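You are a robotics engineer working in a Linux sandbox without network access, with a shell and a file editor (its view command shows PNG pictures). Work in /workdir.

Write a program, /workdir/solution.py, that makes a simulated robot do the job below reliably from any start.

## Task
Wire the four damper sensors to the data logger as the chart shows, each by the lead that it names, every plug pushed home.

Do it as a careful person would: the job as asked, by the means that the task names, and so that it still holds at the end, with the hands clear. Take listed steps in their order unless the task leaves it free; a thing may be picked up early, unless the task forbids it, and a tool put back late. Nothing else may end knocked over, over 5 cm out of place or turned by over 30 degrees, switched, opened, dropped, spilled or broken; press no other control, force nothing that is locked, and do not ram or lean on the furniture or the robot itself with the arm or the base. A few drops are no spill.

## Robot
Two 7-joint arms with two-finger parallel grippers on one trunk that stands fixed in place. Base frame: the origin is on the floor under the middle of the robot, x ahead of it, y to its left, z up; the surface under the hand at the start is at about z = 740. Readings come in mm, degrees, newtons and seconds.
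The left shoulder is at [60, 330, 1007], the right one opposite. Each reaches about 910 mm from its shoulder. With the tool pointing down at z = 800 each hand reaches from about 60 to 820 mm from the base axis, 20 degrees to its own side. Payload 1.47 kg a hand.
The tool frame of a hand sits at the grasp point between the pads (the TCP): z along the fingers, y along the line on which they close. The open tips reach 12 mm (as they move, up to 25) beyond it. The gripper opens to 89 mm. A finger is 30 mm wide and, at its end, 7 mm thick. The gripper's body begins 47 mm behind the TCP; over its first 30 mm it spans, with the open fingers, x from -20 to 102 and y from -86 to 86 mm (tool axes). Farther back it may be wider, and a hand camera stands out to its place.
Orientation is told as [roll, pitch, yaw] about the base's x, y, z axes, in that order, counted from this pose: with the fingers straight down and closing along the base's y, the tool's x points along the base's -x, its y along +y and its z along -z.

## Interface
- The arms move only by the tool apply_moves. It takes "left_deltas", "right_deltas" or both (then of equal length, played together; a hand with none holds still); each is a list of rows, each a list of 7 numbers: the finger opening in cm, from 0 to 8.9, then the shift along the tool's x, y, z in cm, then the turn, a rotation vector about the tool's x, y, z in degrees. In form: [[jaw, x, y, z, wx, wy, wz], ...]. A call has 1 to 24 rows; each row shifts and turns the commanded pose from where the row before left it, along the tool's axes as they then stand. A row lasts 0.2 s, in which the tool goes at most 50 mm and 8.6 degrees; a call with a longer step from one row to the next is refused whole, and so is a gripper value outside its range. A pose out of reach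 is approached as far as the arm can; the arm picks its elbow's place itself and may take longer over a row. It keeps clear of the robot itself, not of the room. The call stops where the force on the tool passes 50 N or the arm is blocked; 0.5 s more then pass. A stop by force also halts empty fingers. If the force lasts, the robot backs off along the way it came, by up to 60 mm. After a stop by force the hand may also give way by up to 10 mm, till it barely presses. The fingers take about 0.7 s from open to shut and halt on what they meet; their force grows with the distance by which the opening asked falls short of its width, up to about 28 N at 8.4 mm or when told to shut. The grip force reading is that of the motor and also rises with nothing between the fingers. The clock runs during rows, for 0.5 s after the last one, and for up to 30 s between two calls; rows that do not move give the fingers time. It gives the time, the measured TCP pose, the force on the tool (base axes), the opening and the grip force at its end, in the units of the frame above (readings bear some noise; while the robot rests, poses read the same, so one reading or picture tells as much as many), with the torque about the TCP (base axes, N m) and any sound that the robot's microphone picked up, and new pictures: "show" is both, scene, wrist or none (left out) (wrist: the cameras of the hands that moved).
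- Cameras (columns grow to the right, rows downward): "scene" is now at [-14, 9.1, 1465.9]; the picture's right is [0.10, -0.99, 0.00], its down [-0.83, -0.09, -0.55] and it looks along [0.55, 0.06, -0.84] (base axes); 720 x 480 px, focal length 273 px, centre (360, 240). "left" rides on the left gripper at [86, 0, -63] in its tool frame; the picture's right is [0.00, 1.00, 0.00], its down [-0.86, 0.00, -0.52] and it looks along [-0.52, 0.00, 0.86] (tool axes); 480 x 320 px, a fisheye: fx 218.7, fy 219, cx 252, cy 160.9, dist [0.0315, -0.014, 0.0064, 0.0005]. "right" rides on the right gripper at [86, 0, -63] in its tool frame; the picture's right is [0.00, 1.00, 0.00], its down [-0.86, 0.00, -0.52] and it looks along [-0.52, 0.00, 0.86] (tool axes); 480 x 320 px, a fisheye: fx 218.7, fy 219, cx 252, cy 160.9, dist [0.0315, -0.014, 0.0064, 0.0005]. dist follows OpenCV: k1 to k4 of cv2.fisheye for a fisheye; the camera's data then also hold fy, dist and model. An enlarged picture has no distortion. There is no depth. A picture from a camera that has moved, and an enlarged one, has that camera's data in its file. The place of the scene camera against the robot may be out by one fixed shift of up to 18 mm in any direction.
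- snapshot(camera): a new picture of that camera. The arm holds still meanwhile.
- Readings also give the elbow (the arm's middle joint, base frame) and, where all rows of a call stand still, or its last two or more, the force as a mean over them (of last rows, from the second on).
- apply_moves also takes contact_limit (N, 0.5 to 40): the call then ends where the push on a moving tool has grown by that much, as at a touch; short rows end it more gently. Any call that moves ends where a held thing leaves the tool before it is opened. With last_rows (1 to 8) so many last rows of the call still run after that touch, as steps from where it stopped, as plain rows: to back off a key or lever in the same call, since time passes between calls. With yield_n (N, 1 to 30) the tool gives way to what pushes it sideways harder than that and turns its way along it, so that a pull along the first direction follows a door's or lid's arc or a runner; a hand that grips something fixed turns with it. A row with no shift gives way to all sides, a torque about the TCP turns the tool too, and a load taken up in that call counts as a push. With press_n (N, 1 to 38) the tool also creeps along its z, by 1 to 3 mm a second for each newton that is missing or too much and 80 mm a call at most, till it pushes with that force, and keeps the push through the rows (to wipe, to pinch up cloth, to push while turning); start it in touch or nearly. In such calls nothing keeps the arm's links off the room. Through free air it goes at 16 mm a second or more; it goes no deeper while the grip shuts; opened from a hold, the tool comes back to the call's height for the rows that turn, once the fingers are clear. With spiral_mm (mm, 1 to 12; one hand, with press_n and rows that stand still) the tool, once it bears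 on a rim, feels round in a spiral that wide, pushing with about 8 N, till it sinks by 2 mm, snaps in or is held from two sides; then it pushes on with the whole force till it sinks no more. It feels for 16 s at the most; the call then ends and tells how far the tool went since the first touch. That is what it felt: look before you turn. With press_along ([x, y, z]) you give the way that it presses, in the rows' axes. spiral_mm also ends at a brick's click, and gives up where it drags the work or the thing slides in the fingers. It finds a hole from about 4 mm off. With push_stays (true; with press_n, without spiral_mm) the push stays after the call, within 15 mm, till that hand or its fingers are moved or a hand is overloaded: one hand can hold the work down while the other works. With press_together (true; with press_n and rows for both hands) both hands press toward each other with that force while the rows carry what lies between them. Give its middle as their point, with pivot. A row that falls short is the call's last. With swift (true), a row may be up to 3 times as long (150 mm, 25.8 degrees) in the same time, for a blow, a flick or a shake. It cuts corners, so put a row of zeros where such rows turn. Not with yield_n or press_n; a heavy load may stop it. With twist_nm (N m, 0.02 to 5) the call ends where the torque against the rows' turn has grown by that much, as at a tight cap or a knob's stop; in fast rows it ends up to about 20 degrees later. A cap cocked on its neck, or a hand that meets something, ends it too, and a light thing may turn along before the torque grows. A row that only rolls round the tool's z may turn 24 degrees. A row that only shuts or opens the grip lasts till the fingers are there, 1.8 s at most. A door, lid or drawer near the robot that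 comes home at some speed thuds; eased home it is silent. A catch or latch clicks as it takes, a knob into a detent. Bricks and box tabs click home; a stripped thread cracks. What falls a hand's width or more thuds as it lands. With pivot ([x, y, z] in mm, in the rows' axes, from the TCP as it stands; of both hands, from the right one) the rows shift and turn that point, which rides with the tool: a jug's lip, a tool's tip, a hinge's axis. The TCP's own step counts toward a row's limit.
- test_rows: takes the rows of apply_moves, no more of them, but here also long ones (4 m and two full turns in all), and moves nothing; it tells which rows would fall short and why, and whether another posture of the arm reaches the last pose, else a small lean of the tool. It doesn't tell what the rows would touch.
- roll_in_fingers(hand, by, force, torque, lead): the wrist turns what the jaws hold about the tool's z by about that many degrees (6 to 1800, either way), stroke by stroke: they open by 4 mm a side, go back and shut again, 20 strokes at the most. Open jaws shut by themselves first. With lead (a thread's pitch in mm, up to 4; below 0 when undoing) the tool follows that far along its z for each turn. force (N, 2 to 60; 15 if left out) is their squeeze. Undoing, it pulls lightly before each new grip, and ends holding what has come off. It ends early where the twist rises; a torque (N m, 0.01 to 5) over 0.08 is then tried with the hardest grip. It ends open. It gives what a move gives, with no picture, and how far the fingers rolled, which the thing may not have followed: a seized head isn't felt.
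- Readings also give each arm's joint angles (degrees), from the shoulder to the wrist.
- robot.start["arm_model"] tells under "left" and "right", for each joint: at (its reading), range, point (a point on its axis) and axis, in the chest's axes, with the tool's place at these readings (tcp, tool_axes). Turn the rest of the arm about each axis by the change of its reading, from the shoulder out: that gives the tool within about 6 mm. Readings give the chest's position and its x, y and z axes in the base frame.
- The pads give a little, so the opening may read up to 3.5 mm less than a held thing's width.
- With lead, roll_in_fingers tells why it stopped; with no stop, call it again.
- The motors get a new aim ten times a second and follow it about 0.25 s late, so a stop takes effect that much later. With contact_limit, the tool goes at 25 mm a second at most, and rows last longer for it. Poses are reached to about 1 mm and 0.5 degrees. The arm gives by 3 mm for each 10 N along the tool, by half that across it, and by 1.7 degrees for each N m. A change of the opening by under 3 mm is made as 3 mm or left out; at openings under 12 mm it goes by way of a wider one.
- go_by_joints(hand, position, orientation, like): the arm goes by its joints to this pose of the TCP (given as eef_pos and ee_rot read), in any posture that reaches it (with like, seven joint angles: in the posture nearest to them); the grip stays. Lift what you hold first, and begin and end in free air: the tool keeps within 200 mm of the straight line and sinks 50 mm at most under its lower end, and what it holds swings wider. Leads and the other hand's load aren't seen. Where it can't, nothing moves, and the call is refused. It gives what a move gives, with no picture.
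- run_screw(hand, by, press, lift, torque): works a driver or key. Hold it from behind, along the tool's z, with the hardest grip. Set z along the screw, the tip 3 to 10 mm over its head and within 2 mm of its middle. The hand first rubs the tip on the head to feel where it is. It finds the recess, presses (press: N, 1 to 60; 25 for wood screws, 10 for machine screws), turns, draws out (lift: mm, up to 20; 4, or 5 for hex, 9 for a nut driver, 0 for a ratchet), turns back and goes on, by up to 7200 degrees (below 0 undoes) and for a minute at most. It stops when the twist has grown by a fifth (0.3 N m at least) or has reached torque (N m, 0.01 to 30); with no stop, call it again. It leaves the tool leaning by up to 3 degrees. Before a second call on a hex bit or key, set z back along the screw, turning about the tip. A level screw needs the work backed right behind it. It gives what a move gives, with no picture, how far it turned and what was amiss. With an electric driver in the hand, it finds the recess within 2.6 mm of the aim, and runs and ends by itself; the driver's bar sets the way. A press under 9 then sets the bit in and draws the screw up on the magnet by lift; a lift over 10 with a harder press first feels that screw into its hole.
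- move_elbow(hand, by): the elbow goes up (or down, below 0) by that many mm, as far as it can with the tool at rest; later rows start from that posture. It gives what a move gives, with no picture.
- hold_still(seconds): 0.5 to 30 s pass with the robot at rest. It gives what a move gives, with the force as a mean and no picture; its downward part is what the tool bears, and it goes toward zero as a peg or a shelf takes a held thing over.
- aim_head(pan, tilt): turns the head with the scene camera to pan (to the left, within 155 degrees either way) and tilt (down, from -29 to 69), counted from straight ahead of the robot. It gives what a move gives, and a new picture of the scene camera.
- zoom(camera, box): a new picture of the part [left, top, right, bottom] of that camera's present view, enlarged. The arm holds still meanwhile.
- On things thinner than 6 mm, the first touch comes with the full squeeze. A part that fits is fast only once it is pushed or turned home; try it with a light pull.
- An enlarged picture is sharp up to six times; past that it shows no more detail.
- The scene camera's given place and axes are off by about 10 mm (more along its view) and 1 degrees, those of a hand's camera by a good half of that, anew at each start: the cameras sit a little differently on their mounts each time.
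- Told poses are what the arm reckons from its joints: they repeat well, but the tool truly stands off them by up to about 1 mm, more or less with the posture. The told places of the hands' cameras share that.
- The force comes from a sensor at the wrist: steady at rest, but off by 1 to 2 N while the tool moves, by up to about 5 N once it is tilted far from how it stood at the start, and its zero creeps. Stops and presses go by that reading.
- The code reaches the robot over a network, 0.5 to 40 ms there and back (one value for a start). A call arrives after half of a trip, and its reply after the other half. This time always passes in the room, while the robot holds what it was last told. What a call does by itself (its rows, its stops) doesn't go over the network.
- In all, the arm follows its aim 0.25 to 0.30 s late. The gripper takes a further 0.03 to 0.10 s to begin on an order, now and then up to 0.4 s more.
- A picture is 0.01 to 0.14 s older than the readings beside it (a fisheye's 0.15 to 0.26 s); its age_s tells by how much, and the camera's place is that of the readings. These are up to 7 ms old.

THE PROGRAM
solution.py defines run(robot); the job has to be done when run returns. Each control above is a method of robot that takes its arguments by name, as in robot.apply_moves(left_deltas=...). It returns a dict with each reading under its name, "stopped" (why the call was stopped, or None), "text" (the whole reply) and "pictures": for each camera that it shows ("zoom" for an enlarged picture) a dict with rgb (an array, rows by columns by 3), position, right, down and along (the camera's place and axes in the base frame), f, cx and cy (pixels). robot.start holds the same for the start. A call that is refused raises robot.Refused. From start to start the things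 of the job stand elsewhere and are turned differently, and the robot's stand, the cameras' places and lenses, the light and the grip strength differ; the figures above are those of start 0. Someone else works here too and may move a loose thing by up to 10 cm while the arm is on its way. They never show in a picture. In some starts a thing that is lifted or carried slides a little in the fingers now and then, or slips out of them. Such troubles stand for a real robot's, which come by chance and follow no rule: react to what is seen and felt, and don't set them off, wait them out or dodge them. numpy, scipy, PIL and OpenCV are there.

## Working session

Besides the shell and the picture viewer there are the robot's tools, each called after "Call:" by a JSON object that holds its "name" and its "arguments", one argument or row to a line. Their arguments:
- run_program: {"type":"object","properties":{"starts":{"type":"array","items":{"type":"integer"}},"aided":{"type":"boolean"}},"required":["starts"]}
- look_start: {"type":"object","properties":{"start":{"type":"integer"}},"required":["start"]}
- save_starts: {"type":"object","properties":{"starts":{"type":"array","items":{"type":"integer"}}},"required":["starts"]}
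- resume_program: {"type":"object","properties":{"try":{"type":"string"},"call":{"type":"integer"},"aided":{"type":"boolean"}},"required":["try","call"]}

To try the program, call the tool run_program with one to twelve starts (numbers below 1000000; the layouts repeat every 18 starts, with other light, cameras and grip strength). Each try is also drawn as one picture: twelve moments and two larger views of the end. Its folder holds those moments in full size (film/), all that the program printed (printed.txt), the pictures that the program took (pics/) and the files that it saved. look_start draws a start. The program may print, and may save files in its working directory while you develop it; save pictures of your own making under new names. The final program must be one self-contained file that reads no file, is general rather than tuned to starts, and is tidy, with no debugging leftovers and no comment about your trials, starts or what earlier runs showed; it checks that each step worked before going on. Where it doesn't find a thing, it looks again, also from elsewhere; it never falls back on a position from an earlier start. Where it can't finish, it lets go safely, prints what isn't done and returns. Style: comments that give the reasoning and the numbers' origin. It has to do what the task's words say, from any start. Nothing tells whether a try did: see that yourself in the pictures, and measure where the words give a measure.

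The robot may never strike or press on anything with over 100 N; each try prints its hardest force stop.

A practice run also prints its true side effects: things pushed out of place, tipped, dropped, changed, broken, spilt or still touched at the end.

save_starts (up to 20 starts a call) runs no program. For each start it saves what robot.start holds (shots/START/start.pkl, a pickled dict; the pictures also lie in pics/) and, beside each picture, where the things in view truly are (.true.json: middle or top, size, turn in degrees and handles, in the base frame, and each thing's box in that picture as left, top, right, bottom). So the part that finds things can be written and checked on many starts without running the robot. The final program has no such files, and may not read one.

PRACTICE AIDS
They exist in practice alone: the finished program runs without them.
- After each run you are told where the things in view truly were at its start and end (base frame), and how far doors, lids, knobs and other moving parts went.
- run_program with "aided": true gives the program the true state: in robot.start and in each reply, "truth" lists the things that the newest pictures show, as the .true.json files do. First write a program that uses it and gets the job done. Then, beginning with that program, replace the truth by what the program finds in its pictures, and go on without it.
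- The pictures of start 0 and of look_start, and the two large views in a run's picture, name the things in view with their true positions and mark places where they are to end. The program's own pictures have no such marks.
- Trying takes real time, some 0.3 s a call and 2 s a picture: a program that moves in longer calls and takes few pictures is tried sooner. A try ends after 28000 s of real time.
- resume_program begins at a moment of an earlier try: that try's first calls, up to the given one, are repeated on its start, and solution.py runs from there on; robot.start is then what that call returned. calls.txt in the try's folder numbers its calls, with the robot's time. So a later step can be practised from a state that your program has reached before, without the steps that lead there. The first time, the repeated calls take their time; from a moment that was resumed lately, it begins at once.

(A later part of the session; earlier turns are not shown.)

```bash
cd /workdir && sed -n 900,1250p solution.py
```

```text
            self.path.insert(0, self.position + (self.centre[2] + BODY_WIDTH / 2 + 1.2 - self.position[2] - lowest) * Z)
        if any(sweep):
            self.path.insert(0, self.path[0] + sweep[0] * heading(plug.yaw) + sweep[1] * heading(plug.yaw + 90))
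        self.outline = np.vstack([place + outline for place in self.path])

    @property
    def kind(self):
        return tuple(np.sign(self.sweep))

    @property
    def poses(self):
        """From above the leads down to the plug."""
        first = self.path[0] + (TIP - 6 + self.centre[2] + 55 - self.path[0][2]) * -self.axes[:, 2]
        return [(place, self.angles) for place in (first, *self.path)]

    def bite(self, position):
        """How far the tips reach past the plug's axis, with the tool at a position."""
        return (position - self.centre) @ self.axes[:, 2] + TIP

    def obstruction(self, obstacles):
        """The weight of the obstacles under or between the fingertips, where these come down."""
        def under(offset):
            size = FINGER_HALF_WIDTH + 3, self.jaw / 2 + FINGER_THICKNESS + 0.5
            return (np.abs(obstacles[:, :2] - (self.s, 0) - offset) < size).all(axis=1)

        weight = obstacles[:, 2]
        # A sweep from the side passes over a neighbouring plug, which thus stays in the way.
        return weight[under(self.sweep) | under((0, 0)) & (weight == PLUG_WEIGHT) & bool(self.sweep[1])].sum()


def obstacles_round(plug, plan, plugs):
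    """Rows of (along, across, weight) for what lies round a plug.

    The weight is an area in mm2, scaled by how likely the thing stands in the
    way: the tips stay over a cable beside the plug or press it down, but one
    that crosses the plug would be gripped with it.
    """
    ways = np.column_stack([heading(plug.yaw), heading(plug.yaw + 90)])
    rows = []
    for colour, mask in plan.masks.items():
        flat = (plan.points[mask > 0] - plug.middle) @ ways
        flat = flat[(np.abs(flat) < 75).all(axis=1) & ((colour != plug.colour) | (np.abs(flat[:, 1]) > 13))]
        crossing = np.sum((np.abs(flat - [BODY_MIDDLE, 0]) < [17, 4]).all(axis=1)) * plan.step ** 2 > 10
        weight = 1 if crossing else 0.05
        rows.append(np.column_stack([flat, np.full(len(flat), weight * plan.step ** 2)]))
    for other in plugs:
        if not other.among([plug]):
            body = other.placed(np.array([(s, y, 0) for s in range(-22, 25, 4) for y in (-6, 0, 6) if s < 17 or not y]))
            rows.append(np.column_stack([(body - plug.middle) @ ways, np.full(len(body), PLUG_WEIGHT)]))
    return np.vstack(rows)


def grasps_for(plug, floor, obstacles, twist, failed):
    """All ways of taking a plug, the most promising first; `failed` are the kinds that did not work."""
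    sweeps = [(0, 0), *((along, 0) for along in (20, 30, 40, 50)),
              *((0, side * across) for side in (-1, 1) for across in (20, 28, 36))]
    options = []
    for (s, lean, jaw, sweep) in product((GRIP_S, -11, -4), (0, LEAN, -LEAN), (WIDE_JAW, NARROW_JAW), sweeps):
        grasp = Grasp(plug, floor, s, jaw, lean, twist, sweep=sweep)
        if any(sweep) or grasp.obstruction(obstacles) > 0.3:        # the tips then stay over cables on the bench
            grasp = Grasp(plug, floor, s, jaw, lean, twist, CABLE_WIDTH + 0.9, sweep)
        bite = grasp.bite(grasp.position)
        # Each departure from the plain grasp has its price, in mm2 of obstacles.
        cost = (grasp.obstruction(obstacles) + (20 + 0.3 * np.abs(sweep).sum()) * any(sweep)
                + 40 * failed.count(grasp.kind) + 3 * (s != GRIP_S) + 2 * (jaw != WIDE_JAW) + abs(lean)
                + 4 * max(6 - bite, 0))
        if bite > -2:
            options.append((cost, grasp))
    return [grasp for _, grasp in sorted(options, key=lambda option: option[0])]


# ------------------------------------------------------------------- the job

class Job:
    def __init__(self, robot):
        self.link = Link(robot)
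        self.hands = [Hand(self.link, side) for side in ("left", "right")]
        self.scene = self.rig = self.plan = None
        self.scene_fix = np.zeros(6)
        self.colour_of = {}             # socket: colour of the lead that belongs in it
        self.mouths = {}                # socket: the hand that served it, and where that hand saw its mouth
        self.entered = set()            # sockets with their plug in them
        self.home = {}                  # those in which it is home: where the scene camera should see it
        self.failures = Counter()       # for each socket; under None, those in looking over the bench
        self.failed_grasps = defaultdict(list)
        self.mirages = []               # plugs that the scene camera saw, and a hand camera did not

    # ---- getting to know the place

    def overview(self, point, half_width):
        return View(self.link.zoom("scene", self.scene.box(point, half_width)), self.scene_fix)

    def prepare(self):
        # Another aim of the head gives another view, should the first not do.
        for pan, tilt in ((0, 50), (0, 42), (10, 52), (-10, 52)):
            try:
                for hand in self.hands:
                    hand.park()
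                self.scene_fix = np.zeros(6)
                self.scene = View(self.link.call("aim_head", pan=pan, tilt=tilt)["pictures"]["scene"])
                return self.study_rig()
            except SETBACKS as trouble:
                print("looking again:", trouble)
        raise Trouble("the rig and its chart could not be made out")

    def study_rig(self):
        guess = find_logger(self.overview(np.array([540, 0, SOCKET_Z]), 540))
        fronts = [self.overview(guess + y * Y, 190) for y in (280, 0, -280)]
        seen = find_sockets(fronts, guess)
        # The chart stands on the bench behind the rig and is 420 wide.
        wiring = read_chart(self.overview(guess + 250 * X + 165 * Z, 420), fronts, seen)
        self.colour_of = {socket: colour for colour, pair in wiring.items() for socket in pair}
        for colour, (sensor, channel) in wiring.items():
            print(f"{colour} lead: sockets {sensor + 1} (sensor) and {channel + 1} (logger), counted from the left")
        ends = [self.measure_socket(hand, seen[k]) for hand, k in zip(self.hands, (0, -1))]
        if abs(np.linalg.norm(ends[0] - ends[1]) - np.ptp(SOCKET_Y)) > 10:
            raise Trouble("the outer sockets are not where they seemed to be")
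        self.rig = Rig(*ends)
        self.scene_fix = camera_fix(fronts[1], self.rig.sockets, fronts[1].project(seen), 12, 1)
        self.scene = self.scene.fixed(self.scene_fix)

    def measure_socket(self, hand, rough):
        """The scene camera may be out by 25 mm, so a hand camera looks at the socket from near by."""
        hand.calibrate([rough - (140 + 20 * k) * X - 60 * k * hand.outward * Y + 75 * Z for k in (2, 1, 0)])
        hand.move((rough - 85 * X + 60 * Z, (0, 0, 0)))
        view = hand.look(rough, 45)
        # A socket has its true size only on the right plane; its known height then tells the place.
        guesses = [rough + offset * X for offset in range(-24, 25, 12)]
        for reach in (40, 4):
            socket = find_socket(view, guesses, X, reach)
            if socket is None:
                raise Trouble("a socket is not where it seemed to be")
            guesses = [view.slide_to(socket, SOCKET_Z * Z)]
        hand.park()
        return guesses[0]

    def bench(self, y):
        """The middle of the free bench at a distance to the left, at the height of a plug that lies there."""
        return self.rig.middle - 130 * self.rig.inward + y * Y + (TABLE_Z + BODY_WIDTH / 2 - SOCKET_Z) * Z

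    def open_sockets(self, colour):
        return [k for k in sorted(self.colour_of) if self.colour_of[k] == colour and k not in self.entered]

    def survey(self):
        """Check that the plugs put in are still in; gives the loose plugs, as many as are wanted."""
        self.plan = Plan([self.overview(self.bench(y), 320) for y in (270, -270)], self.bench(0), 600, 290, 1.0)
        for socket in self.mouths:
            seated = self.rig.seated(self.colour_of[socket], socket)
            plug, match = fit_plug([self.plan.view_of(seated.middle)], seated, (3, 1.5, 0.3, 1, 1, 2), (0.6, 0.2))
            self.entered.discard(socket)
            if match > 0.35:
                self.entered.add(socket)
            if socket in self.home:
                self.home[socket] = self.home[socket] or plug
                # This camera places a plug to 1.5 mm; one that has not snapped in sticks out by 4 or more.
                if match <= 0.35 or (self.home[socket].middle - plug.middle) @ self.rig.inward > 3:
                    print(f"the plug in socket {socket + 1} does not seem to be home")
                    del self.home[socket]
        plugs = self.plan.plugs(self.rig, [colour for colour in HUES if self.open_sockets(colour)])
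        return self.wanted(plug for plug in plugs if not plug.among(self.mirages))

    def wanted(self, plugs):
        """The first plugs of each colour that its open sockets call for, none of them twice."""
        kept = []
        for plug in plugs:
            like = [other for other in kept if other.colour == plug.colour]
            if len(like) < len(self.open_sockets(plug.colour)) and not plug.among(like):
                kept.append(plug)
        return kept

    def search(self):
        """Look for the plugs that the scene camera misses with the hands' cameras."""
        found, self.mirages = [], []
        for hand in self.hands:
            hand.jaw = 89.0
            for y in (420, 130):
                middle = self.bench(y * hand.outward)
                hand.approach((middle + 240 * Z, (0, 0, 90 * hand.outward)))
                found += Plan([hand.look(middle, 200)], middle, 200, 200, 1.0).plugs(self.rig)
            hand.park()
        return self.wanted(found)


    # ---- choosing what to do next

    def lack_of_room(self, grasp):
        """How much farther from the rig the gripper would have to be, with 3 mm to spare."""
        return self.rig.intrusion(grasp.outline, self.entered) + 3

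    def cramped(self, plug):
        """How far a plug has to be drawn out before it can be taken, with 4 mm for the error of its place."""
        floor = self.rig.floor_under(plug.middle)
        lack = min(self.lack_of_room(Grasp(plug, floor, jaw=NARROW_JAW, lean=lean)) for lean in (0, LEAN, -LEAN))
        return max(lack + 4, 0)

    def cost(self, plug, socket, loose):
        """What speaks against dealing with this plug next, on the scale of the obstacles' weights."""
        rig, others = self.rig, [other for other in loose if other is not plug]
        cost = 30 * self.failures[socket] ** 2 - 0.2 * rig.depth(plug.middle)
        if self.cramped(plug):
            # It is slid out first, unless it would run into a plug that can go before.
            in_line = [other for other in others if abs((other.middle - plug.middle) @ rig.left) < 45]
            return cost - 200 + 500 * any(-110 < rig.depth(other.middle) < rig.depth(plug.middle) for other in in_line)
        # A plugged cable sweeps out by some 200 mm in a quarter turn: toward the middle from
        # a sensor, and from the logger toward where it lay.  Plugs there had better go first.
        side = -np.sign(SOCKET_Y[socket]) if socket in SENSORS else np.sign(rig.across(plug.middle))
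        turn = np.linspace(0, np.pi / 2, 20)[:, None]
        cable = (rig.sockets[socket] - (25 + 180 * np.sin(turn)) * rig.inward
                 + 130 * side * (1 - np.cos(turn)) * rig.left)
        for other in others:
            distance = np.linalg.norm((cable - other.at(BODY_MIDDLE))[:, :2], axis=1).min()
            # The nearer to the boxes a plug lies, the harder it is to get from under a cable.
            harm = 700 if self.cramped(other) else 250 if rig.depth(other.middle) > -120 else 150
            cost += harm * ramp(distance, 85, 45)
            if other.colour == plug.colour:     # if dragged along, the other end comes to lie under the cables
                cost += 450 * ramp(np.linalg.norm(other.middle - rig.sockets[socket]), LEAD_SPAN - 50, LEAD_SPAN + 100)
        plain = Grasp(plug, rig.floor_under(plug.middle), jaw=NARROW_JAW)
        return cost + min(plain.obstruction(obstacles_round(plug, self.plan, loose)), 200)

    def choose(self, loose):
        """The loose plug to deal with next and its socket, or None."""
        options = []
        for colour in HUES:
            sockets = self.open_sockets(colour)
            plugs = sorted((plug for plug in loose if plug.colour == colour), key=lambda plug: -plug.middle[1])
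            if len(plugs) == 1:         # the nearer socket, if the lead's other end is not in sight
                sockets.sort(key=lambda k: np.linalg.norm(self.rig.sockets[k] - plugs[0].middle))
            options += [(plug, socket) for plug, socket in zip(plugs, sockets) if self.failures[socket] < MOST_FAILURES]
        return min(options, key=lambda option: self.cost(*option, loose), default=None)

    def reaches(self, hand, grasp, socket):
        at_socket = (self.rig.sockets[socket] - 20 * self.rig.inward + GRIP_DEPTH * Z, (0, 0, self.rig.yaw))
        return hand.reaches(*grasp.poses, grasp.poses[0], at_socket)

    def hand_for(self, plug, socket):
        """The hand that has to turn least, of those that reach both plug and socket, and the twist that it needs."""
        floor, y = self.rig.floor_under(plug.middle), self.rig.sockets[socket][1]
        # After three failures the other hand gets its turn, as it comes from another side.
        hands = sorted(self.hands, key=lambda hand: abs(hand.unwound(plug.yaw)) - 0.2 * hand.outward * y,
                       reverse=bool(self.failures[socket] // 3 % 2))
        for twist, hand, lean in product((0, 20, 40), hands, (0, LEAN, -LEAN)):
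            if self.reaches(hand, Grasp(plug, floor, lean=lean, twist=twist * hand.outward), socket):
                return hand, twist * hand.outward
        raise Trouble(f"no hand reaches the {plug.colour} plug")

    # ---- taking a plug

    def inspect(self, hand, plug, yaw):
        """The plug's exact pose from two views 60 mm apart, and the obstacles round it."""
        height = self.rig.floor_under(plug.middle) + TRAVEL_Z - TABLE_Z
        # The step is across the camera's view, so the fingers never hide the plug.
        aside = 60 * heading(yaw + 90)
        aside *= np.sign(aside @ ([400, 250 * hand.outward, 0] - plug.middle)) or 1
        hand.jaw, views, seen = WIDE_JAW, [], []
        for offset in (aside, 0):
            place = np.append(plug.at(BODY_MIDDLE)[:2], height) + offset
            hand.approach(*hand.rise(height), (np.maximum(place, [LEAST_X, -np.inf, 0]), (0, 0, yaw)))
            views.append(hand.look(plug.middle, 70))
            plan = Plan(views[-1:], plug.middle, 72, 72, 0.5)
            plugs = plan.plugs(self.rig)
            # A plug that other leads cut up is still found by starting from where it was.
            mine = [other for other in plugs if other.colour == plug.colour] or [
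                fit for fit, match in [fit_plug(views[-1:], plug, (6, 6, 1, 3, 3, 15))] if match > 0.35]
            if not mine:
                self.mirages.append(plug)
                raise Trouble(f"the {plug.colour} plug is no longer where it was")
            plug = min(mine, key=lambda other: np.linalg.norm(other.middle - plug.middle))
            seen.append(plug)
        # The two lines of sight cross at the plug's true height.
        rays = [unit(plug.middle - view.eye) for plug, view in zip(seen, views)]
        reach = np.linalg.lstsq(np.column_stack([rays[0], -rays[1]]), views[1].eye - views[0].eye, rcond=None)[0]
        crossing = views[1].eye + reach[1] * rays[1]
        plug, match = fit_plug(views, Plug(plug.colour, crossing, plug.axes), (2, 2, 2, 8, 10, 4))
        lowest = self.rig.floor_under(plug.middle) + BODY_WIDTH / 2
        if match < 0.35 or plug.middle[2] < lowest - 15:
            raise Trouble(f"the {plug.colour} plug could not be measured")
        if plug.middle[2] < lowest + 2.5:   # within the error of measuring, it lies flat on its floor
            plug.middle = views[1].slide_to(plug.middle, lowest * Z)
        return plug, obstacles_round(plug, plan, [other for other in plugs if other is not seen[-1]])

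    def slide(self, hand, plug, distance):
        """Draw a plug out from the boxes under the shut fingertips, pressing lightly on its top.

        Facing the boxes the gripper is only 20 mm deep, so it gets at plugs
        that lie too near them to be taken.  The plug rolls, and so follows by
        some 0.6 of the way; the stroke ends before the fingers run off it.
        """
        rig, angles, body = self.rig, (0, 0, self.rig.yaw), plug.at(BODY_MIDDLE)
        place = body + min(8, -23 - rig.depth(body)) * rig.inward
        stroke = min(distance / 0.6, max((FINGER_HALF_WIDTH + (place - body) @ rig.inward) / 0.4, 20))
        flat = np.append(place[:2], TABLE_Z + BODY_WIDTH + TIP)
        top = max(plug.at(-27)[2], plug.at(17)[2]) + BODY_WIDTH / 2 + TIP
        hand.jaw = 0.0
        # At 42 mm over a lying plug the tips are still over any plug in a socket.
        hand.move((np.append(place[:2], TRAVEL_Z), angles), (flat + 42 * Z, angles))
        if not hand.feel((flat - 5 * Z, angles)) or hand.position[2] > top + 7:
            raise Trouble(f"the fingers did not come down on the {plug.colour} plug")
        count = int(np.clip(stroke / 2.5, 1, 24))
        hand.play([hand.row(-rig.inward * stroke / count @ hand.axes)] * count, press_n=3)
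        hand.shift(16 * Z)
        return Plug(plug.colour, plug.middle - 0.6 * stroke * rig.inward, plug.axes)

    def make_room(self, plug):
        """Slide a plug out until the gripper has room to take it."""
        hand = self.hands[int(plug.middle[1] < 0)]
        try:
            for stroke in range(5):
                plug, _ = self.inspect(hand, plug, self.rig.yaw)
                if stroke and not self.cramped(plug):
                    return
                plug = self.slide(hand, plug, self.cramped(plug) + 16)      # room enough to stand upright
            raise Trouble(f"the {plug.colour} plug does not come away from the boxes")
        finally:
            self.let_go(hand)

    def take(self, hand, plug, socket, twist):
        """Grip a plug by the flats of its body, and lift it."""
        plug, obstacles = self.inspect(hand, plug, plug.yaw + twist)
        floor, colour = self.rig.floor_under(plug.middle), plug.colour
        roomy = [grasp for grasp in grasps_for(plug, floor, obstacles, twist, self.failed_grasps[socket])
                 if self.lack_of_room(grasp) <= 0]
        if not roomy:
            self.slide(hand, plug, 20)
            raise Trouble(f"there was no room to take the {colour} plug")
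        # Reach hangs mostly on the lean, so the best few of each lean are tried.
        tried = [grasp for k, grasp in enumerate(roomy) if sum(other.angles == grasp.angles for other in roomy[:k]) < 3]
        grasp = next((grasp for grasp in tried if self.reaches(hand, grasp, socket)), None)
        if grasp is None:                   # the shoulder may come to its end on the way across to a far socket
            hand.turn_shoulder()
            grasp = next((grasp for grasp in tried if self.reaches(hand, grasp, socket)), None)
        if grasp is None:
            raise Trouble(f"the {hand.side} hand does not reach both the {colour} plug and its socket")
        self.failed_grasps[socket].append(grasp.kind)
        hand.grasp, hand.jaw, down = grasp, grasp.jaw, grasp.axes[:, 2]
        above, *path = grasp.poses
        hand.move(above, (path[0][0] - 26 * down, grasp.angles), within=1.5)
        # Cables give way to 6 N; the bench and another plug do not.
        if hand.feel(*path, limit=6):
            hand.shift(-1 * down)
        off = (hand.position - grasp.position) @ grasp.axes
        if grasp.bite(hand.position) < -2 or np.abs(off[:2]).max() > 3:
            raise Trouble(f"something lies in the way of the {colour} plug")
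        width = hand.grip(0.0)
        # Across its bevels the body is 17.7 wide; anything wider is not the plug alone.
        if not BODY_WIDTH - 1.6 < width < BODY_WIDTH + 3:
            hand.grip(grasp.jaw)
            raise Trouble(f"the {colour} plug is not gripped cleanly")
        # The fingers have drawn the plug to their middle and squared it.
        hand.load = Plug(colour, np.array([grasp.s, 0, TIP - grasp.bite(hand.position)]), tool_axes(0, 0, 0))
        if np.linalg.norm(plug.at(PIN_TIP) - self.rig.sockets[socket]) < PIN_LENGTH + 5:    # it sticks in the socket
            hand.feel((hand.position - 25 * self.rig.inward, grasp.angles), limit=40)       # the most that it takes
```

```bash
cd /workdir && sed -n 1250,1511p solution.py; head -20 runs/034_start94/calls.txt; wc -l runs/034_start94/calls.txt; ls runs/034_start94/pics | wc -l
```

```text
            hand.feel((hand.position - 25 * self.rig.inward, grasp.angles), limit=40)       # the most that it takes
        lifted = np.append((hand.position - 25 * down)[:2], floor + TRAVEL_Z - TABLE_Z)
        hand.move((hand.position - 30 * down, grasp.angles), (lifted, grasp.angles))
        _, covered = self.measure_load(hand)
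        # As the pads give, a pinched cable may widen the grip only a little, but it sets the plug 2 mm aside.
        if covered > 0.2 or width > BODY_WIDTH + 1.2 and abs(hand.load.middle[1]) > 1.5:
            raise Trouble(f"another lead has come along with the {colour} plug")
        self.failed_grasps[socket].pop()

    # ---- plugging it in

    def measure_load(self, hand):
        """Find the held plug in the fingers; gives the picture and the share of the plug that other leads hide."""
        plug, view = hand.plug, hand.look(hand.position + hand.axes @ [-10, 0, GRIP_DEPTH], 36)
        plug, match = fit_plug([view], plug, (5, 0.5, 3, 1, 10, 1), shaded=True)
        covered = Outline(view, plug, 6).covered(plug)
        if not hand.holding or match < 0:
            raise Trouble(f"the {plug.colour} plug has slipped")
        hand.plug = fit_edges(view, plug)
        return view, covered

    def levelling(self, hand):
        """The tool's orientation that holds the plug level and square to the boxes."""
        pitch = -Plug(None, None, tool_axes(0, 0, 0) @ hand.load.axes).pitch
        pitch *= abs(pitch) > 2.5           # less is within the error of measuring, and does no harm
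        # The fingers must clear the box up to its top, and still hold 10 mm of the body.
        gap = PIN_TIP - PIN_LENGTH - hand.load.middle[0] - FINGER_HALF_WIDTH
        possible = np.clip(pitch, -25, np.degrees(np.arctan2(gap - 1.5, BOX_TOP - SOCKET_Z)))
        if not 0 < gap < 22 or abs(pitch - possible) > 5:       # 5 degrees are under 1 mm along the pin
            raise Trouble(f"the {hand.load.colour} plug has shifted too far in the fingers")
        return 0, possible, self.rig.yaw

    def carry(self, hand, socket):
        """Bring the held plug to 40 mm before its socket, still over the other leads."""
        place, angles = hand.for_tip(self.rig.sockets[socket] - 40 * self.rig.inward, self.levelling(hand))
        start, goal = (hand.position, hand.angles), (np.append(place[:2], TRAVEL_Z), angles)
        try:
            hand.move(goal)
        except Trouble:
            if not hand.holding:
                raise
            # Another lead that lies across the plug or its cable rides along, and catches on the fingers.
            # Its length lets it rise 190 mm over its sockets at most, so from 150 mm higher up it slides off.
            print(f"the {hand.load.colour} lead is caught; lifting it higher")
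            self.failed_grasps[socket].append(hand.grasp.kind)
            hand.approach(start, *((place + 150 * Z, angles) for place, angles in (start, goal)))
            hand.move(goal)
            self.measure_load(hand)

    def insert(self, hand, socket):
        inward, hole, colour = self.rig.inward, self.rig.sockets[socket], hand.load.colour
        for attempt in range(4):
            if not hand.holding:
                raise Trouble(f"the {colour} plug has slipped out")
            # With the pin on the box 8 mm under the socket, the camera sees both,
            # in one plane: their offset is then free of the camera's errors.
            angles, under = self.levelling(hand), hole - 8 * Z
            hand.move(hand.for_tip(under - 25 * inward, angles), hand.for_tip(under - 11 * inward, angles))
            touched = hand.feel(hand.for_tip(under + 15 * inward, angles), limit=3 + 2 * attempt)
            hand.play([hand.row()])
            view, _ = self.measure_load(hand)
            tip = hand.plug.at(PIN_TIP)
            hand.shift(-4 * inward)
            # The box's place is known to 3 mm.  A halt well before it is a lead's pull, and calls for a firmer touch.
            if not touched or self.rig.depth(tip) < -5:
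                continue
            mouth = find_socket(view, [view.slide_to(hole, tip, inward)], inward, 9)
            if mouth is None:               # hidden by a lead: the spiral will have to find it
                mouth = view.slide_to(hole, tip, inward)
            self.mouths[socket] = hand, mouth
            hand.move(hand.for_tip(mouth + BORE_OFFSET - 4 * inward, self.levelling(hand)), within=0.8)
            hand.tare()
            level, snapped = hand.angles, False
            for again in range(3):
                if again and self.depth_in(hand, socket) < 2:       # the pin bears on the rim
                    reply = hand.play([hand.row()], press_n=9, spiral_mm=6, press_along=(inward @ hand.axes).tolist())
                    snapped = "snap" in str(reply.get("heard"))
                snapped = self.push(hand, socket, level) or snapped
                if self.depth_in(hand, socket) > HOLDING_DEPTH:
                    break
            if self.judge(hand, socket, snapped):
                return
            hand.shift(-10 * inward)
        raise Trouble(f"the {colour} plug does not find its socket")

    def depth_in(self, hand, socket):
        return (hand.plug.at(PIN_TIP) - self.mouths[socket][1]) @ self.rig.inward

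    def push(self, hand, socket, level, from_behind=False):
        """Push straight on in steps; tells whether the plug snapped in.

        The arm gives by 0.5 mm and 0.07 degrees for each N, so its aim has to
        run well ahead of it, and is steered by what is measured.  The pin meets
        a rising force, snaps in 1 or 2 mm before the end and then goes no farther.
        """
        # On the body's flats the fingers slip at 30 to 40 N; the robot stops at 50 N.
        stride, most = (2, 45) if from_behind else (3, 36)
        inward, start, aim, aim_axes = self.rig.inward, hand.position, hand.position, hand.axes
        depth, snapped = self.depth_in(hand, socket), False
        step = (stride + max(-depth, 0)) * inward
        for _ in range(24):
            turn = Rotation.from_matrix(hand.axes.T @ tool_axes(*level))
            reply = hand.play([hand.row(step @ aim_axes, turn.as_rotvec(degrees=True))])
            aim, aim_axes = aim + step, aim_axes @ turn.as_matrix()
            before, depth, force = depth, self.depth_in(hand, socket), hand.force
            thrust = -force @ inward
            halted = depth - before < 0.7 and thrust > 20 and snapped
            missed = depth < 1.2 and thrust > 9
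            snapped = snapped or "snap" in str(reply.get("heard"))
            # Travel far past the pin's length means that the fingers slip along the plug.
            if reply["stopped"] or halted or missed or thrust > most or depth > PIN_LENGTH + 3:
                break
            # Giving way to the side force keeps the pin from jamming, but a plug that is pushed from
            # behind would buckle, so the hand then keeps to its line.  Under load the arm also sags.
            aside = start - hand.position if from_behind else force * [0.15, 0.15, 0.25]
            step = aside + (stride - aside @ inward) * inward + 0.15 * stride * (thrust > 5) * Z
        if not reply["stopped"]:            # the load comes off, or the arm would spring on when the fingers open
            rest = hand.position + 0.5 * inward, hand.angles
            hand.play(hand.rows([rest], 8, start=(aim, tool_angles(aim_axes))) + [hand.row()])
        return snapped

    def judge(self, hand, socket, snapped):
        """Note how far in the held plug is, by the camera, as it may have slipped; tells whether it is in."""
        if self.depth_in(hand, socket) > HOLDING_DEPTH:
            self.entered.add(socket)
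        self.measure_load(hand)
        depth = self.depth_in(hand, socket)
        if depth < HOLDING_DEPTH:
            self.entered.discard(socket)
            return False
        self.entered.add(socket)
        if depth > PIN_LENGTH - (2 if snapped else 0.7):
            self.home[socket] = self.rig.seated(hand.load.colour, socket)
        return True

    def press_home(self, hand, plug, socket):
        """Push a plug that is well in its socket from behind its body, where the fingers cannot slip."""
        angles = (0, 0, self.rig.yaw)
        place = plug.at(-16 - FINGER_HALF_WIDTH) + GRIP_DEPTH * Z       # the fingers then close on the boot
        hand.move((np.append(place[:2], TRAVEL_Z), angles), (place + 25 * Z, angles), within=1)
        hand.tare()
        hand.feel((place, angles), limit=6)
        width = hand.grip(0.0)
        if width < CABLE_WIDTH:
            raise Trouble(f"the {plug.colour} plug is not gripped")
        hand.plug = plug
        self.push(hand, socket, angles, from_behind=True)
        hand.grip(WIDE_JAW)

    def inspect_socket(self, hand, socket):
        """The plug in a socket, and how deep it is in: 0 if it hangs askew."""
        rig, mouth = self.rig, self.mouths[socket][1]
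        plug, _ = self.inspect(hand, rig.seated(self.colour_of[socket], socket), rig.yaw)
        if plug.axes[:, 0] @ rig.inward < np.cos(np.radians(8)):
            return plug, 0
        # The socket tells its height and direction more exactly than the two views do.
        plug = Plug(plug.colour, hand.camera.slide_to(plug.middle, mouth + BORE_OFFSET), turned(0, 0, rig.yaw))
        return plug, (plug.at(PIN_TIP) - mouth) @ rig.inward

    def reseat(self, socket):
        """A plug is in its socket, but not home: press it, or take it out and begin anew if it hangs or sticks."""
        hand = self.mouths[socket][0]
        try:
            plug, depth = self.inspect_socket(hand, socket)
            if depth > HOLDING_DEPTH - 2 and self.failures[socket] % 3 < 2:
                self.press_home(hand, plug, socket)
                # A pin stops at 6 mm or less, or else it snaps in all the way.
                if self.inspect_socket(hand, socket)[1] < PIN_LENGTH - 3:
                    raise Trouble(f"the {plug.colour} plug does not go home")
                self.home[socket] = None
                return
        finally:
            self.let_go(hand, socket)
        self.entered.discard(socket)
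        self.connect(plug, socket)

    def lay_down(self, hand):
        """Put the held plug on a clear bit of bench near where it was taken, so that its cable falls as it lay."""
        rig, points, colour = self.rig, self.plan.points, hand.load.colour
        others = np.max([mask for other, mask in self.plan.masks.items() if other != colour], axis=0)
        room = cv2.distanceTransform(1 - others, cv2.DIST_L2, 5) * self.plan.step
        # The plugged cables come to lie before the logger, so a place to its side is better.
        fit = (np.minimum(room, 35) - 0.25 * np.linalg.norm(points - hand.grasp.centre, axis=2)
               + 0.3 * np.minimum(np.abs(rig.across(points)), SOCKET_Y[1]))
        barred = (np.abs(rig.depth(points) + 155) > 65) | (points[..., 0] < LEAST_X)
        for socket in self.entered:
            if self.colour_of[socket] == colour:        # the lead's other end is in, and must not be pulled on
                barred |= np.linalg.norm(points - rig.sockets[socket], axis=2) > LEAD_SPAN - 50
        place, angles = points[peak(fit - 1000 * barred)] + GRIP_DEPTH * Z, (0, 0, hand.grasp.angles[2])
        back = hand.position - max(self.rig.depth(hand.position) + 60, 0) * self.rig.inward
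        try:
            hand.move((back, hand.angles), (np.append(back[:2], max(back[2], TRAVEL_Z)), hand.angles),
                      (np.append(place[:2], TRAVEL_Z), angles), (place + 30 * Z, angles))
        except Trouble:                     # the lead is caught, so it is put down where it is
            place, angles = np.append(hand.position[:2], place[2]), hand.angles
        hand.feel((place, angles))

    def let_go(self, hand, socket=None):
        """Leave a held plug in its socket or on the bench, and park the hand."""
        if hand.jaw == 0:
            try:                            # after a slip the fingers may still hold the boot or the cable
                if hand.load and hand.read("gripper_width") > 1 and socket not in self.entered:
                    self.lay_down(hand)
            finally:
                hand.grip(WIDE_JAW)
        hand.park()

    def connect(self, plug, socket):
        hand, twist = self.hand_for(plug, socket)
        try:
            self.take(hand, plug, socket, twist)
            self.carry(hand, socket)
            self.insert(hand, socket)
        finally:
            self.let_go(hand, socket)

    def next_step(self):
        """After a new look at the bench: the plug to deal with (None if it is in) and its socket, or None."""
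        loose = self.survey()
        for socket in sorted(self.entered - set(self.home)):
            if self.failures[socket] < MOST_FAILURES:
                return None, socket
        if len(self.entered) < len(SOCKET_Y):
            return self.choose(loose) or self.choose(self.search())
        return None

    def wire(self):
        """One step at a time, each after a new look, as the leads move each other."""
        for _ in range(MOST_FAILURES * len(SOCKET_Y)):
            socket = None
            try:
                for hand in self.hands:
                    hand.park()
                step = self.next_step()
                if step is None:
                    return
                plug, socket = step
                if plug is None:
                    self.reseat(socket)
                elif self.cramped(plug):
                    self.make_room(plug)
                else:
                    self.connect(plug, socket)
            except SETBACKS as trouble:
                print("trying again:", trouble)
                self.failures[socket] += 1
                if self.failures[None] >= MOST_FAILURES:
                    raise Trouble("the bench could not be looked over")


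def run(robot):
    job = Job(robot)
    try:
        job.prepare()
        job.wire()
    except SETBACKS as trouble:
        print("stopped:", trouble)
    for socket in range(len(SOCKET_Y)):
        if socket not in job.home:
            print(f"not done: socket {socket + 1} from the left has no plug pushed home")
    if len(job.home) == len(SOCKET_Y):
        print("all four leads are plugged in and pushed home")
1 0.1 s snapshot
2 0.1 s snapshot
3 2.2 s apply_moves
4 4.8 s apply_moves
5 5.8 s aim_head
6 5.8 s zoom
7 5.9 s zoom
8 5.9 s zoom
9 5.9 s zoom
10 8.1 s zoom
11 14.3 s apply_moves
12 14.3 s zoom
13 15.5 s apply_moves
14 15.5 s zoom
15 16.7 s apply_moves
16 16.7 s zoom
17 17.9 s apply_moves
18 17.9 s zoom
19 20.9 s apply_moves
20 23.3 s apply_moves
366 runs/034_start94/calls.txt
206
```

View /workdir/runs/034_start94/film.png

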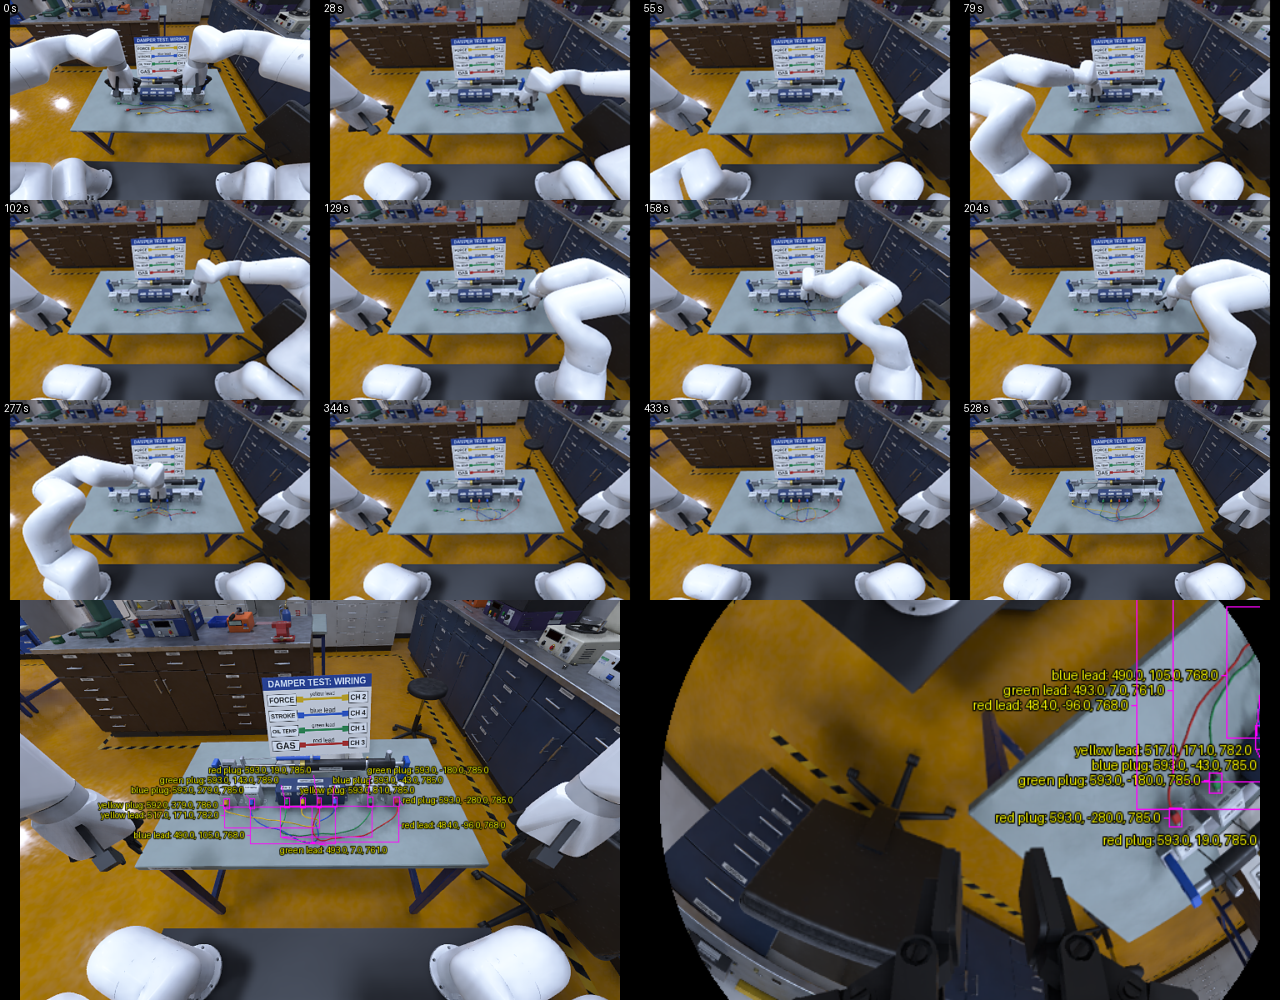

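```bash
cd /workdir && cat build.sh; grep -n '#DBG' core.py | head -40; cat harness.py | head -60; sed -n 20,366p runs/034_start94/calls.txt | awk '{printf "%s:%s:%s ", $1,$2,substr($4,1,5)} END {print ""}'; ls runs/034_start94/pics | head -20
```

```text
#!/bin/bash
cd /workdir; cat src/[a-y]_*.py > core.py
20:import builtins, os  #DBG
21:_log = open("log.txt" if "workdir" not in os.getcwd()[-8:] else "/dev/stdout", "w", buffering=1)  #DBG
22:def print(*a): builtins.print(*a, file=_log); str(a[0]).startswith(" ") or "lead:" in str(a[0]) or builtins.print(*a)  #DBG
320:    self_score[0] = best[0]  #DBG
322:self_score = [0]  #DBG
611:        print("      seen", [(p.colour[0], round(float(m), 2)) for p, m in found])  #DBG
667:        if reply.get("stopped") and "as much as was asked" not in reply["stopped"]: print("      STOP", control, reply["stopped"][:110])  #DBG
668:        self.truth = reply.get("truth") or getattr(self, "truth", [])  #DBG
669:        self.count = getattr(self, "count", 0) + 1  #DBG
774:        if "every row is in reach" not in reply["text"]: print("      reach", self.side, reply["text"][:200])  #DBG
787:            print("      halted at", self.position, self.read("contact_force"), self.read("gripper_width"), reply["stopped"][:90])  #DBG
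803:            if miss > 2: print("      miss %.1f twist %.1f" % (miss, np.degrees(twist)))  #DBG
836:            print("      reposture", self.side, self.read("joint angles"), self.position)  #DBG
855:        print("      shoulder turned", joints, self.read("joint angles"), self.link.now["text"][:80])  #DBG
868:        print("   ", self.side, "fix", self.fix.round(2))  #DBG
983:        grasp.cost = cost  #DBG
1018:                import traceback; isinstance(trouble, Trouble) or traceback.print_exc()  #DBG
1037:        print("    rig", self.rig.middle.round(1), round(self.rig.yaw, 2), np.linalg.norm(ends[0] - ends[1]).round(1), "scene fix", self.scene_fix.round(1))  #DBG
1048:            print("      socket score %.2f" % self_score[0], socket)  #DBG
1068:            print("      in %d: %.2f" % (socket, match), (plug.middle - seated.middle).round(1))  #DBG
1088:                self.note("loose", plug)  #DBG
1103:    def note(self, text, plug):  #DBG
1104:        T = [t for t in self.link.truth if t["name"] == plug.colour + " plug"]  #DBG
1105:        t = min(T, key=lambda t: np.linalg.norm(t["centre"] - plug.middle)) if T else None  #DBG
1106:        err = "err %s tilt %s" % ((plug.middle - t["centre"]).round(1), t.get("tilt")) if T else ""  #DBG
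1107:        print("      %s %s" % (text, plug.colour), plug.middle.round(1), "d %.0f yaw %.0f pitch %.1f" % (-self.rig.depth(plug.middle), plug.yaw, plug.pitch), err)  #DBG
1154:        print("      costs", [(p.colour[0], k, int(self.cost(p, k, loose))) for p, k in options])  #DBG
1200:        self.note("stereo %.2f" % match, plug)  #DBG
1225:        print("    slide %.0f" % stroke, "touch %.1f" % (hand.position[2] - flat[2]))  #DBG
1261:        print("    grasp s", grasp.s, "jaw", grasp.jaw, "sweep", grasp.sweep, "bite %.1f" % grasp.bite(grasp.position), "in way %.0f (plain %.0f)" % (grasp.obstruction(obstacles), Grasp(plug, floor).obstruction(obstacles)), "lack %.0f" % self.lack_of_room(grasp), np.round(grasp.angles))  #DBG
1268:            print("    met something", hand.read("contact_force"), (hand.position - grasp.position).round(1))  #DBG
1274:        print("    gripped", width, "bite %.1f" % grasp.bite(hand.position), hand.read("finger_force"))  #DBG
1299:            self.note("held %.2f" % match, plug)  #DBG
1302:        self.note("held %.2f cov %.2f %s (%.1f)" % (match, covered, hand.load.middle.round(1), plug.pitch), hand.plug)  #DBG
1332:        print("    carried", hand.read("contact_force"), hand.read("gripper_width"))  #DBG
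1347:            print("    touched", touched, hand.read("contact_force"), "tip", (tip - hole).round(1))  #DBG
1353:            print("    mouth", None if mouth is None else (mouth - hole).round(1), "%.2f" % self_score[0])  #DBG
1363:                    print("    spiral %.1f" % self.depth_in(hand, socket), (hand.plug.at(PIN_TIP) - mouth).round(1), hand.angles)  #DBG
1397:            print("      push %.1f" % depth, force.round(1), (hand.plug.at(PIN_TIP) - self.mouths[socket][1])[1:].round(1), "%.1f" % hand.angles[1], reply.get("heard") or "", reply["stopped"] or "")  #DBG
1416:        print("    judged %.1f" % depth, "snap", snapped, hand.read("contact_force"))  #DBG
"""harness.py runs/X 'entered list' 'home list' [extra code]: solution.py = core + a run() that takes its state from a log"""
import re,sys
d=sys.argv[1]; t=open(d+'/log.txt').read()
num=lambda s:[float(v) for v in s.split()]
L=num(re.search(r'left fix \[(.*?)\]',t)[1]); R=num(re.search(r'right fix \[(.*?)\]',t)[1])
m=re.search(r'rig \[(.*?)\] (\S+) \S+ scene fix \[(.*?)\]',t)
src=open('core.py').read()
src+=f'''

def run(robot):
    job = Job(robot)
    job.hands[0].fix, job.hands[1].fix = np.array({L}), np.array({R})
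    for hand in job.hands: hand.park()
    mid, left = np.array({num(m[1])}), heading({m[2]} + 90)
    job.rig = Rig(mid + 330 * left, mid - 330 * left)
    job.scene_fix = np.array({num(m[3])})
    job.scene = View(job.link.call("aim_head", pan=0, tilt=50)["pictures"]["scene"], job.scene_fix)
    job.colour_of = {{0: "yellow", 3: "yellow", 1: "blue", 5: "blue", 6: "green", 2: "green", 7: "red", 4: "red"}}
    job.entered = set({sys.argv[2]}); job.home = dict.fromkeys({sys.argv[3]})
    job.mouths = {{k: (job.hands[k > 3], job.rig.sockets[k] + 1.5 * X - 0.8 * Z) for k in job.entered}}
'''+(sys.argv[4] if len(sys.argv)>4 else '')+'''
    job.wire()
    print("home", sorted(job.home))
'''
open('solution.py','w').write(src)
20:23.3:apply 21:23.3:zoom 22:24.5:apply 23:24.5:zoom 24:25.7:apply 25:25.7:zoom 26:27.7:apply 27:27.7:zoom 28:30.8:apply 29:30.8:zoom 30:30.8:zoom 31:36.0:apply 32:36.0:zoom 33:37.5:apply 34:37.6:zoom 35:39.7:apply 36:42.8:apply 37:47.2:apply 38:48.1:apply 39:49.7:apply 40:49.7:zoom 41:51.1:apply 42:51.1:zoom 43:55.3:apply 44:56.0:apply 45:60.7:go_by 46:60.8:zoom 47:60.8:zoom 48:65.6:apply 49:65.6:zoom 50:67.2:apply 51:67.2:zoom 52:69.5:apply 53:72.6:apply 54:75.0:apply 55:76.0:apply 56:77.6:apply 57:77.6:zoom 58:79.1:apply 59:79.1:zoom 60:81.3:apply 61:84.5:apply 62:88.4:apply 63:89.4:apply 64:91.0:apply 65:91.0:zoom 66:92.7:apply 67:92.8:zoom 68:96.8:apply 69:96.8:zoom 70:96.9:zoom 71:102.0:apply 72:102.1:zoom 73:103.6:apply 74:103.6:zoom 75:105.5:apply 76:108.7:apply 77:112.2:apply 78:113.2:apply 79:114.8:apply 80:114.8:zoom 81:116.3:apply 82:116.4:zoom 83:120.2:apply 84:120.2:zoom 85:120.2:zoom 86:122.2:test_ 87:124.4:apply 88:124.4:zoom 89:126.3:apply 90:126.3:zoom 91:127.8:test_ 92:128.9:apply 93:130.9:apply 94:131.8:apply 95:136.3:apply 96:136.3:zoom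 97:149.4:apply 98:153.4:apply 99:155.2:apply 100:155.9:apply 101:155.9:zoom 102:157.1:apply 103:158.1:apply 104:158.9:apply 105:159.6:apply 106:160.4:apply 107:161.2:apply 108:161.9:apply 109:162.7:apply 110:163.4:apply 111:164.6:apply 112:164.6:zoom 113:166.0:apply 114:169.7:apply 115:169.7:zoom 116:169.8:zoom 117:174.0:apply 118:174.0:zoom 119:175.5:apply 120:175.5:zoom 121:177.9:apply 122:181.0:apply 123:185.4:apply 124:186.3:apply 125:187.9:apply 126:187.9:zoom 127:189.5:apply 128:189.5:zoom 129:193.0:apply 130:193.1:zoom 131:193.1:zoom 132:195.9:test_ 133:198.1:apply 134:198.1:zoom 135:199.6:apply 136:199.6:zoom 137:200.8:test_ 138:202.0:apply 139:203.9:apply 140:204.9:apply 141:209.4:apply 142:209.4:zoom 143:227.3:apply 144:231.2:apply 145:232.9:apply 146:233.6:apply 147:233.7:zoom 148:235.0:apply 149:236.0:apply 150:237.0:apply 151:237.8:apply 152:238.6:apply 153:239.4:apply 154:240.1:apply 155:240.9:apply 156:241.7:apply 157:242.4:apply 158:243.2:apply 159:244.3:apply 160:244.4:zoom 161:245.9:apply 162:250.0:apply 163:250.1:zoom 164:250.1:zoom 165:251.9:test_ 166:254.1:apply 167:254.1:zoom 168:255.7:apply 169:255.7:zoom 170:256.8:test_ 171:258.0:apply 172:259.9:apply 173:260.9:apply 174:265.2:apply 175:265.3:zoom 176:276.7:apply 177:280.6:apply 178:282.3:apply 179:283.1:apply 180:283.1:zoom 181:284.3:apply 182:285.5:apply 183:286.4:apply 184:287.2:apply 185:287.9:apply 186:288.7:apply 187:289.5:apply 188:290.3:apply 189:291.1:apply 190:291.9:apply 191:292.6:apply 192:293.8:apply 193:293.8:zoom 194:295.0:apply 195:298.8:apply 196:299.6:apply 197:300.9:go_by 198:300.9:zoom 199:300.9:zoom 200:302.4:test_ 201:304.7:apply 202:304.7:zoom 203:306.3:apply 204:306.3:zoom 205:307.2:test_ 206:308.3:apply 207:310.3:apply 208:311.3:apply 209:315.8:apply 210:315.8:zoom 211:319.2:apply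 212:323.1:apply 213:324.9:apply 214:325.7:apply 215:325.7:zoom 216:326.8:apply 217:327.9:apply 218:328.6:apply 219:329.4:apply 220:330.1:apply 221:330.9:apply 222:331.7:apply 223:332.4:apply 224:333.2:apply 225:333.9:apply 226:335.1:apply 227:335.1:zoom 228:336.6:apply 229:339.7:apply 230:340.5:apply 231:341.9:go_by 232:341.9:zoom 233:341.9:zoom 234:343.9:test_ 235:346.5:apply 236:346.5:zoom 237:348.1:apply 238:348.1:zoom 239:349.0:test_ 240:350.2:apply 241:352.1:apply 242:353.1:apply 243:357.4:apply 244:357.4:zoom 245:363.0:apply 246:366.8:apply 247:368.5:apply 248:369.3:apply 249:369.3:zoom 250:370.5:apply 251:371.6:apply 252:372.4:apply 253:373.1:apply 254:373.9:apply 255:374.7:apply 256:375.4:apply 257:376.2:apply 258:376.9:apply 259:378.1:apply 260:378.1:zoom 261:379.5:apply 262:382.7:apply 263:383.4:apply 264:384.8:go_by 265:384.8:zoom 266:384.9:zoom 267:386.4:test_ 268:388.6:apply 269:388.6:zoom 270:390.9:apply 271:390.9:zoom 272:392.0:test_ 273:393.9:apply 274:395.9:apply 275:396.8:apply 276:401.4:apply 277:401.4:zoom 278:411.1:apply 279:415.1:apply 280:416.9:apply 281:417.7:apply 282:417.7:zoom 283:419.4:apply 284:420.5:apply 285:421.5:apply 286:422.2:apply 287:423.0:apply 288:423.8:apply 289:424.5:apply 290:425.3:apply 291:426.0:apply 292:426.8:apply 293:427.6:apply 294:428.7:apply 295:428.7:zoom 296:430.0:apply 297:433.4:apply 298:433.4:zoom 299:433.5:zoom 300:434.7:test_ 301:437.2:apply 302:437.3:zoom 303:438.7:apply 304:438.7:zoom 305:439.5:test_ 306:440.6:apply 307:442.6:apply 308:443.5:apply 309:448.0:apply 310:448.1:zoom 311:451.8:apply 312:455.7:apply 313:457.4:apply 314:458.2:apply 315:458.2:zoom 316:459.4:apply 317:460.4:apply 318:461.2:apply 319:462.0:apply 320:462.7:apply 321:463.5:apply 322:464.2:apply 323:465.0:apply 324:465.9:apply 325:467.0:apply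 326:467.0:zoom 327:468.5:apply 328:471.9:apply 329:472.6:apply 330:473.9:go_by 331:473.9:zoom 332:474.0:zoom 333:475.9:test_ 334:478.2:apply 335:478.3:zoom 336:479.8:apply 337:479.8:zoom 338:481.4:test_ 339:482.5:apply 340:484.5:apply 341:485.8:apply 342:490.1:apply 343:491.0:apply 344:491.1:zoom 345:502.6:apply 346:506.3:apply 347:508.1:apply 348:508.9:apply 349:508.9:zoom 350:510.2:apply 351:511.2:apply 352:512.0:apply 353:512.8:apply 354:513.5:apply 355:514.4:apply 356:515.1:apply 357:515.9:apply 358:516.6:apply 359:517.8:apply 360:517.8:zoom 361:519.2:apply 362:523.0:apply 363:523.7:apply 364:528.1:go_by 365:528.1:zoom 366:528.2:zoom 
000_left.json
000_left.png
000_right.json
000_right.png
000_scene.json
000_scene.png
001_left.json
001_left.png
002_right.json
002_right.png
005_scene.json
005_scene.png
006_zoom.json
006_zoom.png
007_zoom.json
007_zoom.png
008_zoom.json
008_zoom.png
009_zoom.json
009_zoom.png
```

```bash
cd /workdir && ./build.sh && grep -v '#DBG' core.py | md5sum && cp core.py solution.py
```

```text
863ca694968cb662bd5f59d1988624d5  -
```

Call:
{"name": "run_program", "arguments": {
  "starts": [94]
}}

```text
start 94: the program ran to its end; ended at 521 s after 361 calls; force stops 1, the hardest at 50 N; side effects: none; picture: runs/035_start94/film.png
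truly, at the start (base frame, mm): yellow lead middle [533.0, -78.0, 744.0]; yellow plug middle [489.0, 186.0, 747.0], turned -54.0 degrees; yellow plug middle [583.0, -341.0, 747.0], turned -81.0 degrees; blue lead middle [543.0, -83.0, 743.0]; blue plug middle [582.0, 182.0, 748.0], turned -98.0 degrees; blue plug middle [527.0, -350.0, 747.0], turned -93.0 degrees; green lead middle [575.0, 94.0, 743.0]; green plug middle [583.0, 362.0, 747.0], turned -100.0 degrees; green plug middle [560.0, -175.0, 747.0], turned -103.0 degrees; red lead middle [525.0, 13.0, 743.0]; red plug middle [520.0, 277.0, 747.0], turned -80.0 degrees; red plug middle [511.0, -252.0, 747.0], turned -96.0 degrees
truly, at the end (base frame, mm): yellow lead middle [515.0, 173.0, 783.0]; yellow plug middle [593.0, 380.0, 785.0], turned -90.0 degrees; yellow plug middle [593.0, 81.0, 785.0], turned 180.0 degrees; blue lead middle [489.0, 112.0, 767.0]; blue plug middle [593.0, 280.0, 785.0], turned -115.0 degrees; blue plug middle [593.0, -43.0, 785.0], turned 112.0 degrees; green lead middle [479.0, -15.0, 758.0]; green plug middle [593.0, 143.0, 785.0], turned 22.0 degrees; green plug middle [593.0, -180.0, 785.0], turned 92.0 degrees; red lead middle [485.0, -95.0, 769.0]; red plug middle [593.0, 19.0, 785.0], turned 131.0 degrees; red plug middle [593.0, -280.0, 785.0], turned -91.0 degrees
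all four leads are plugged in and pushed home
```

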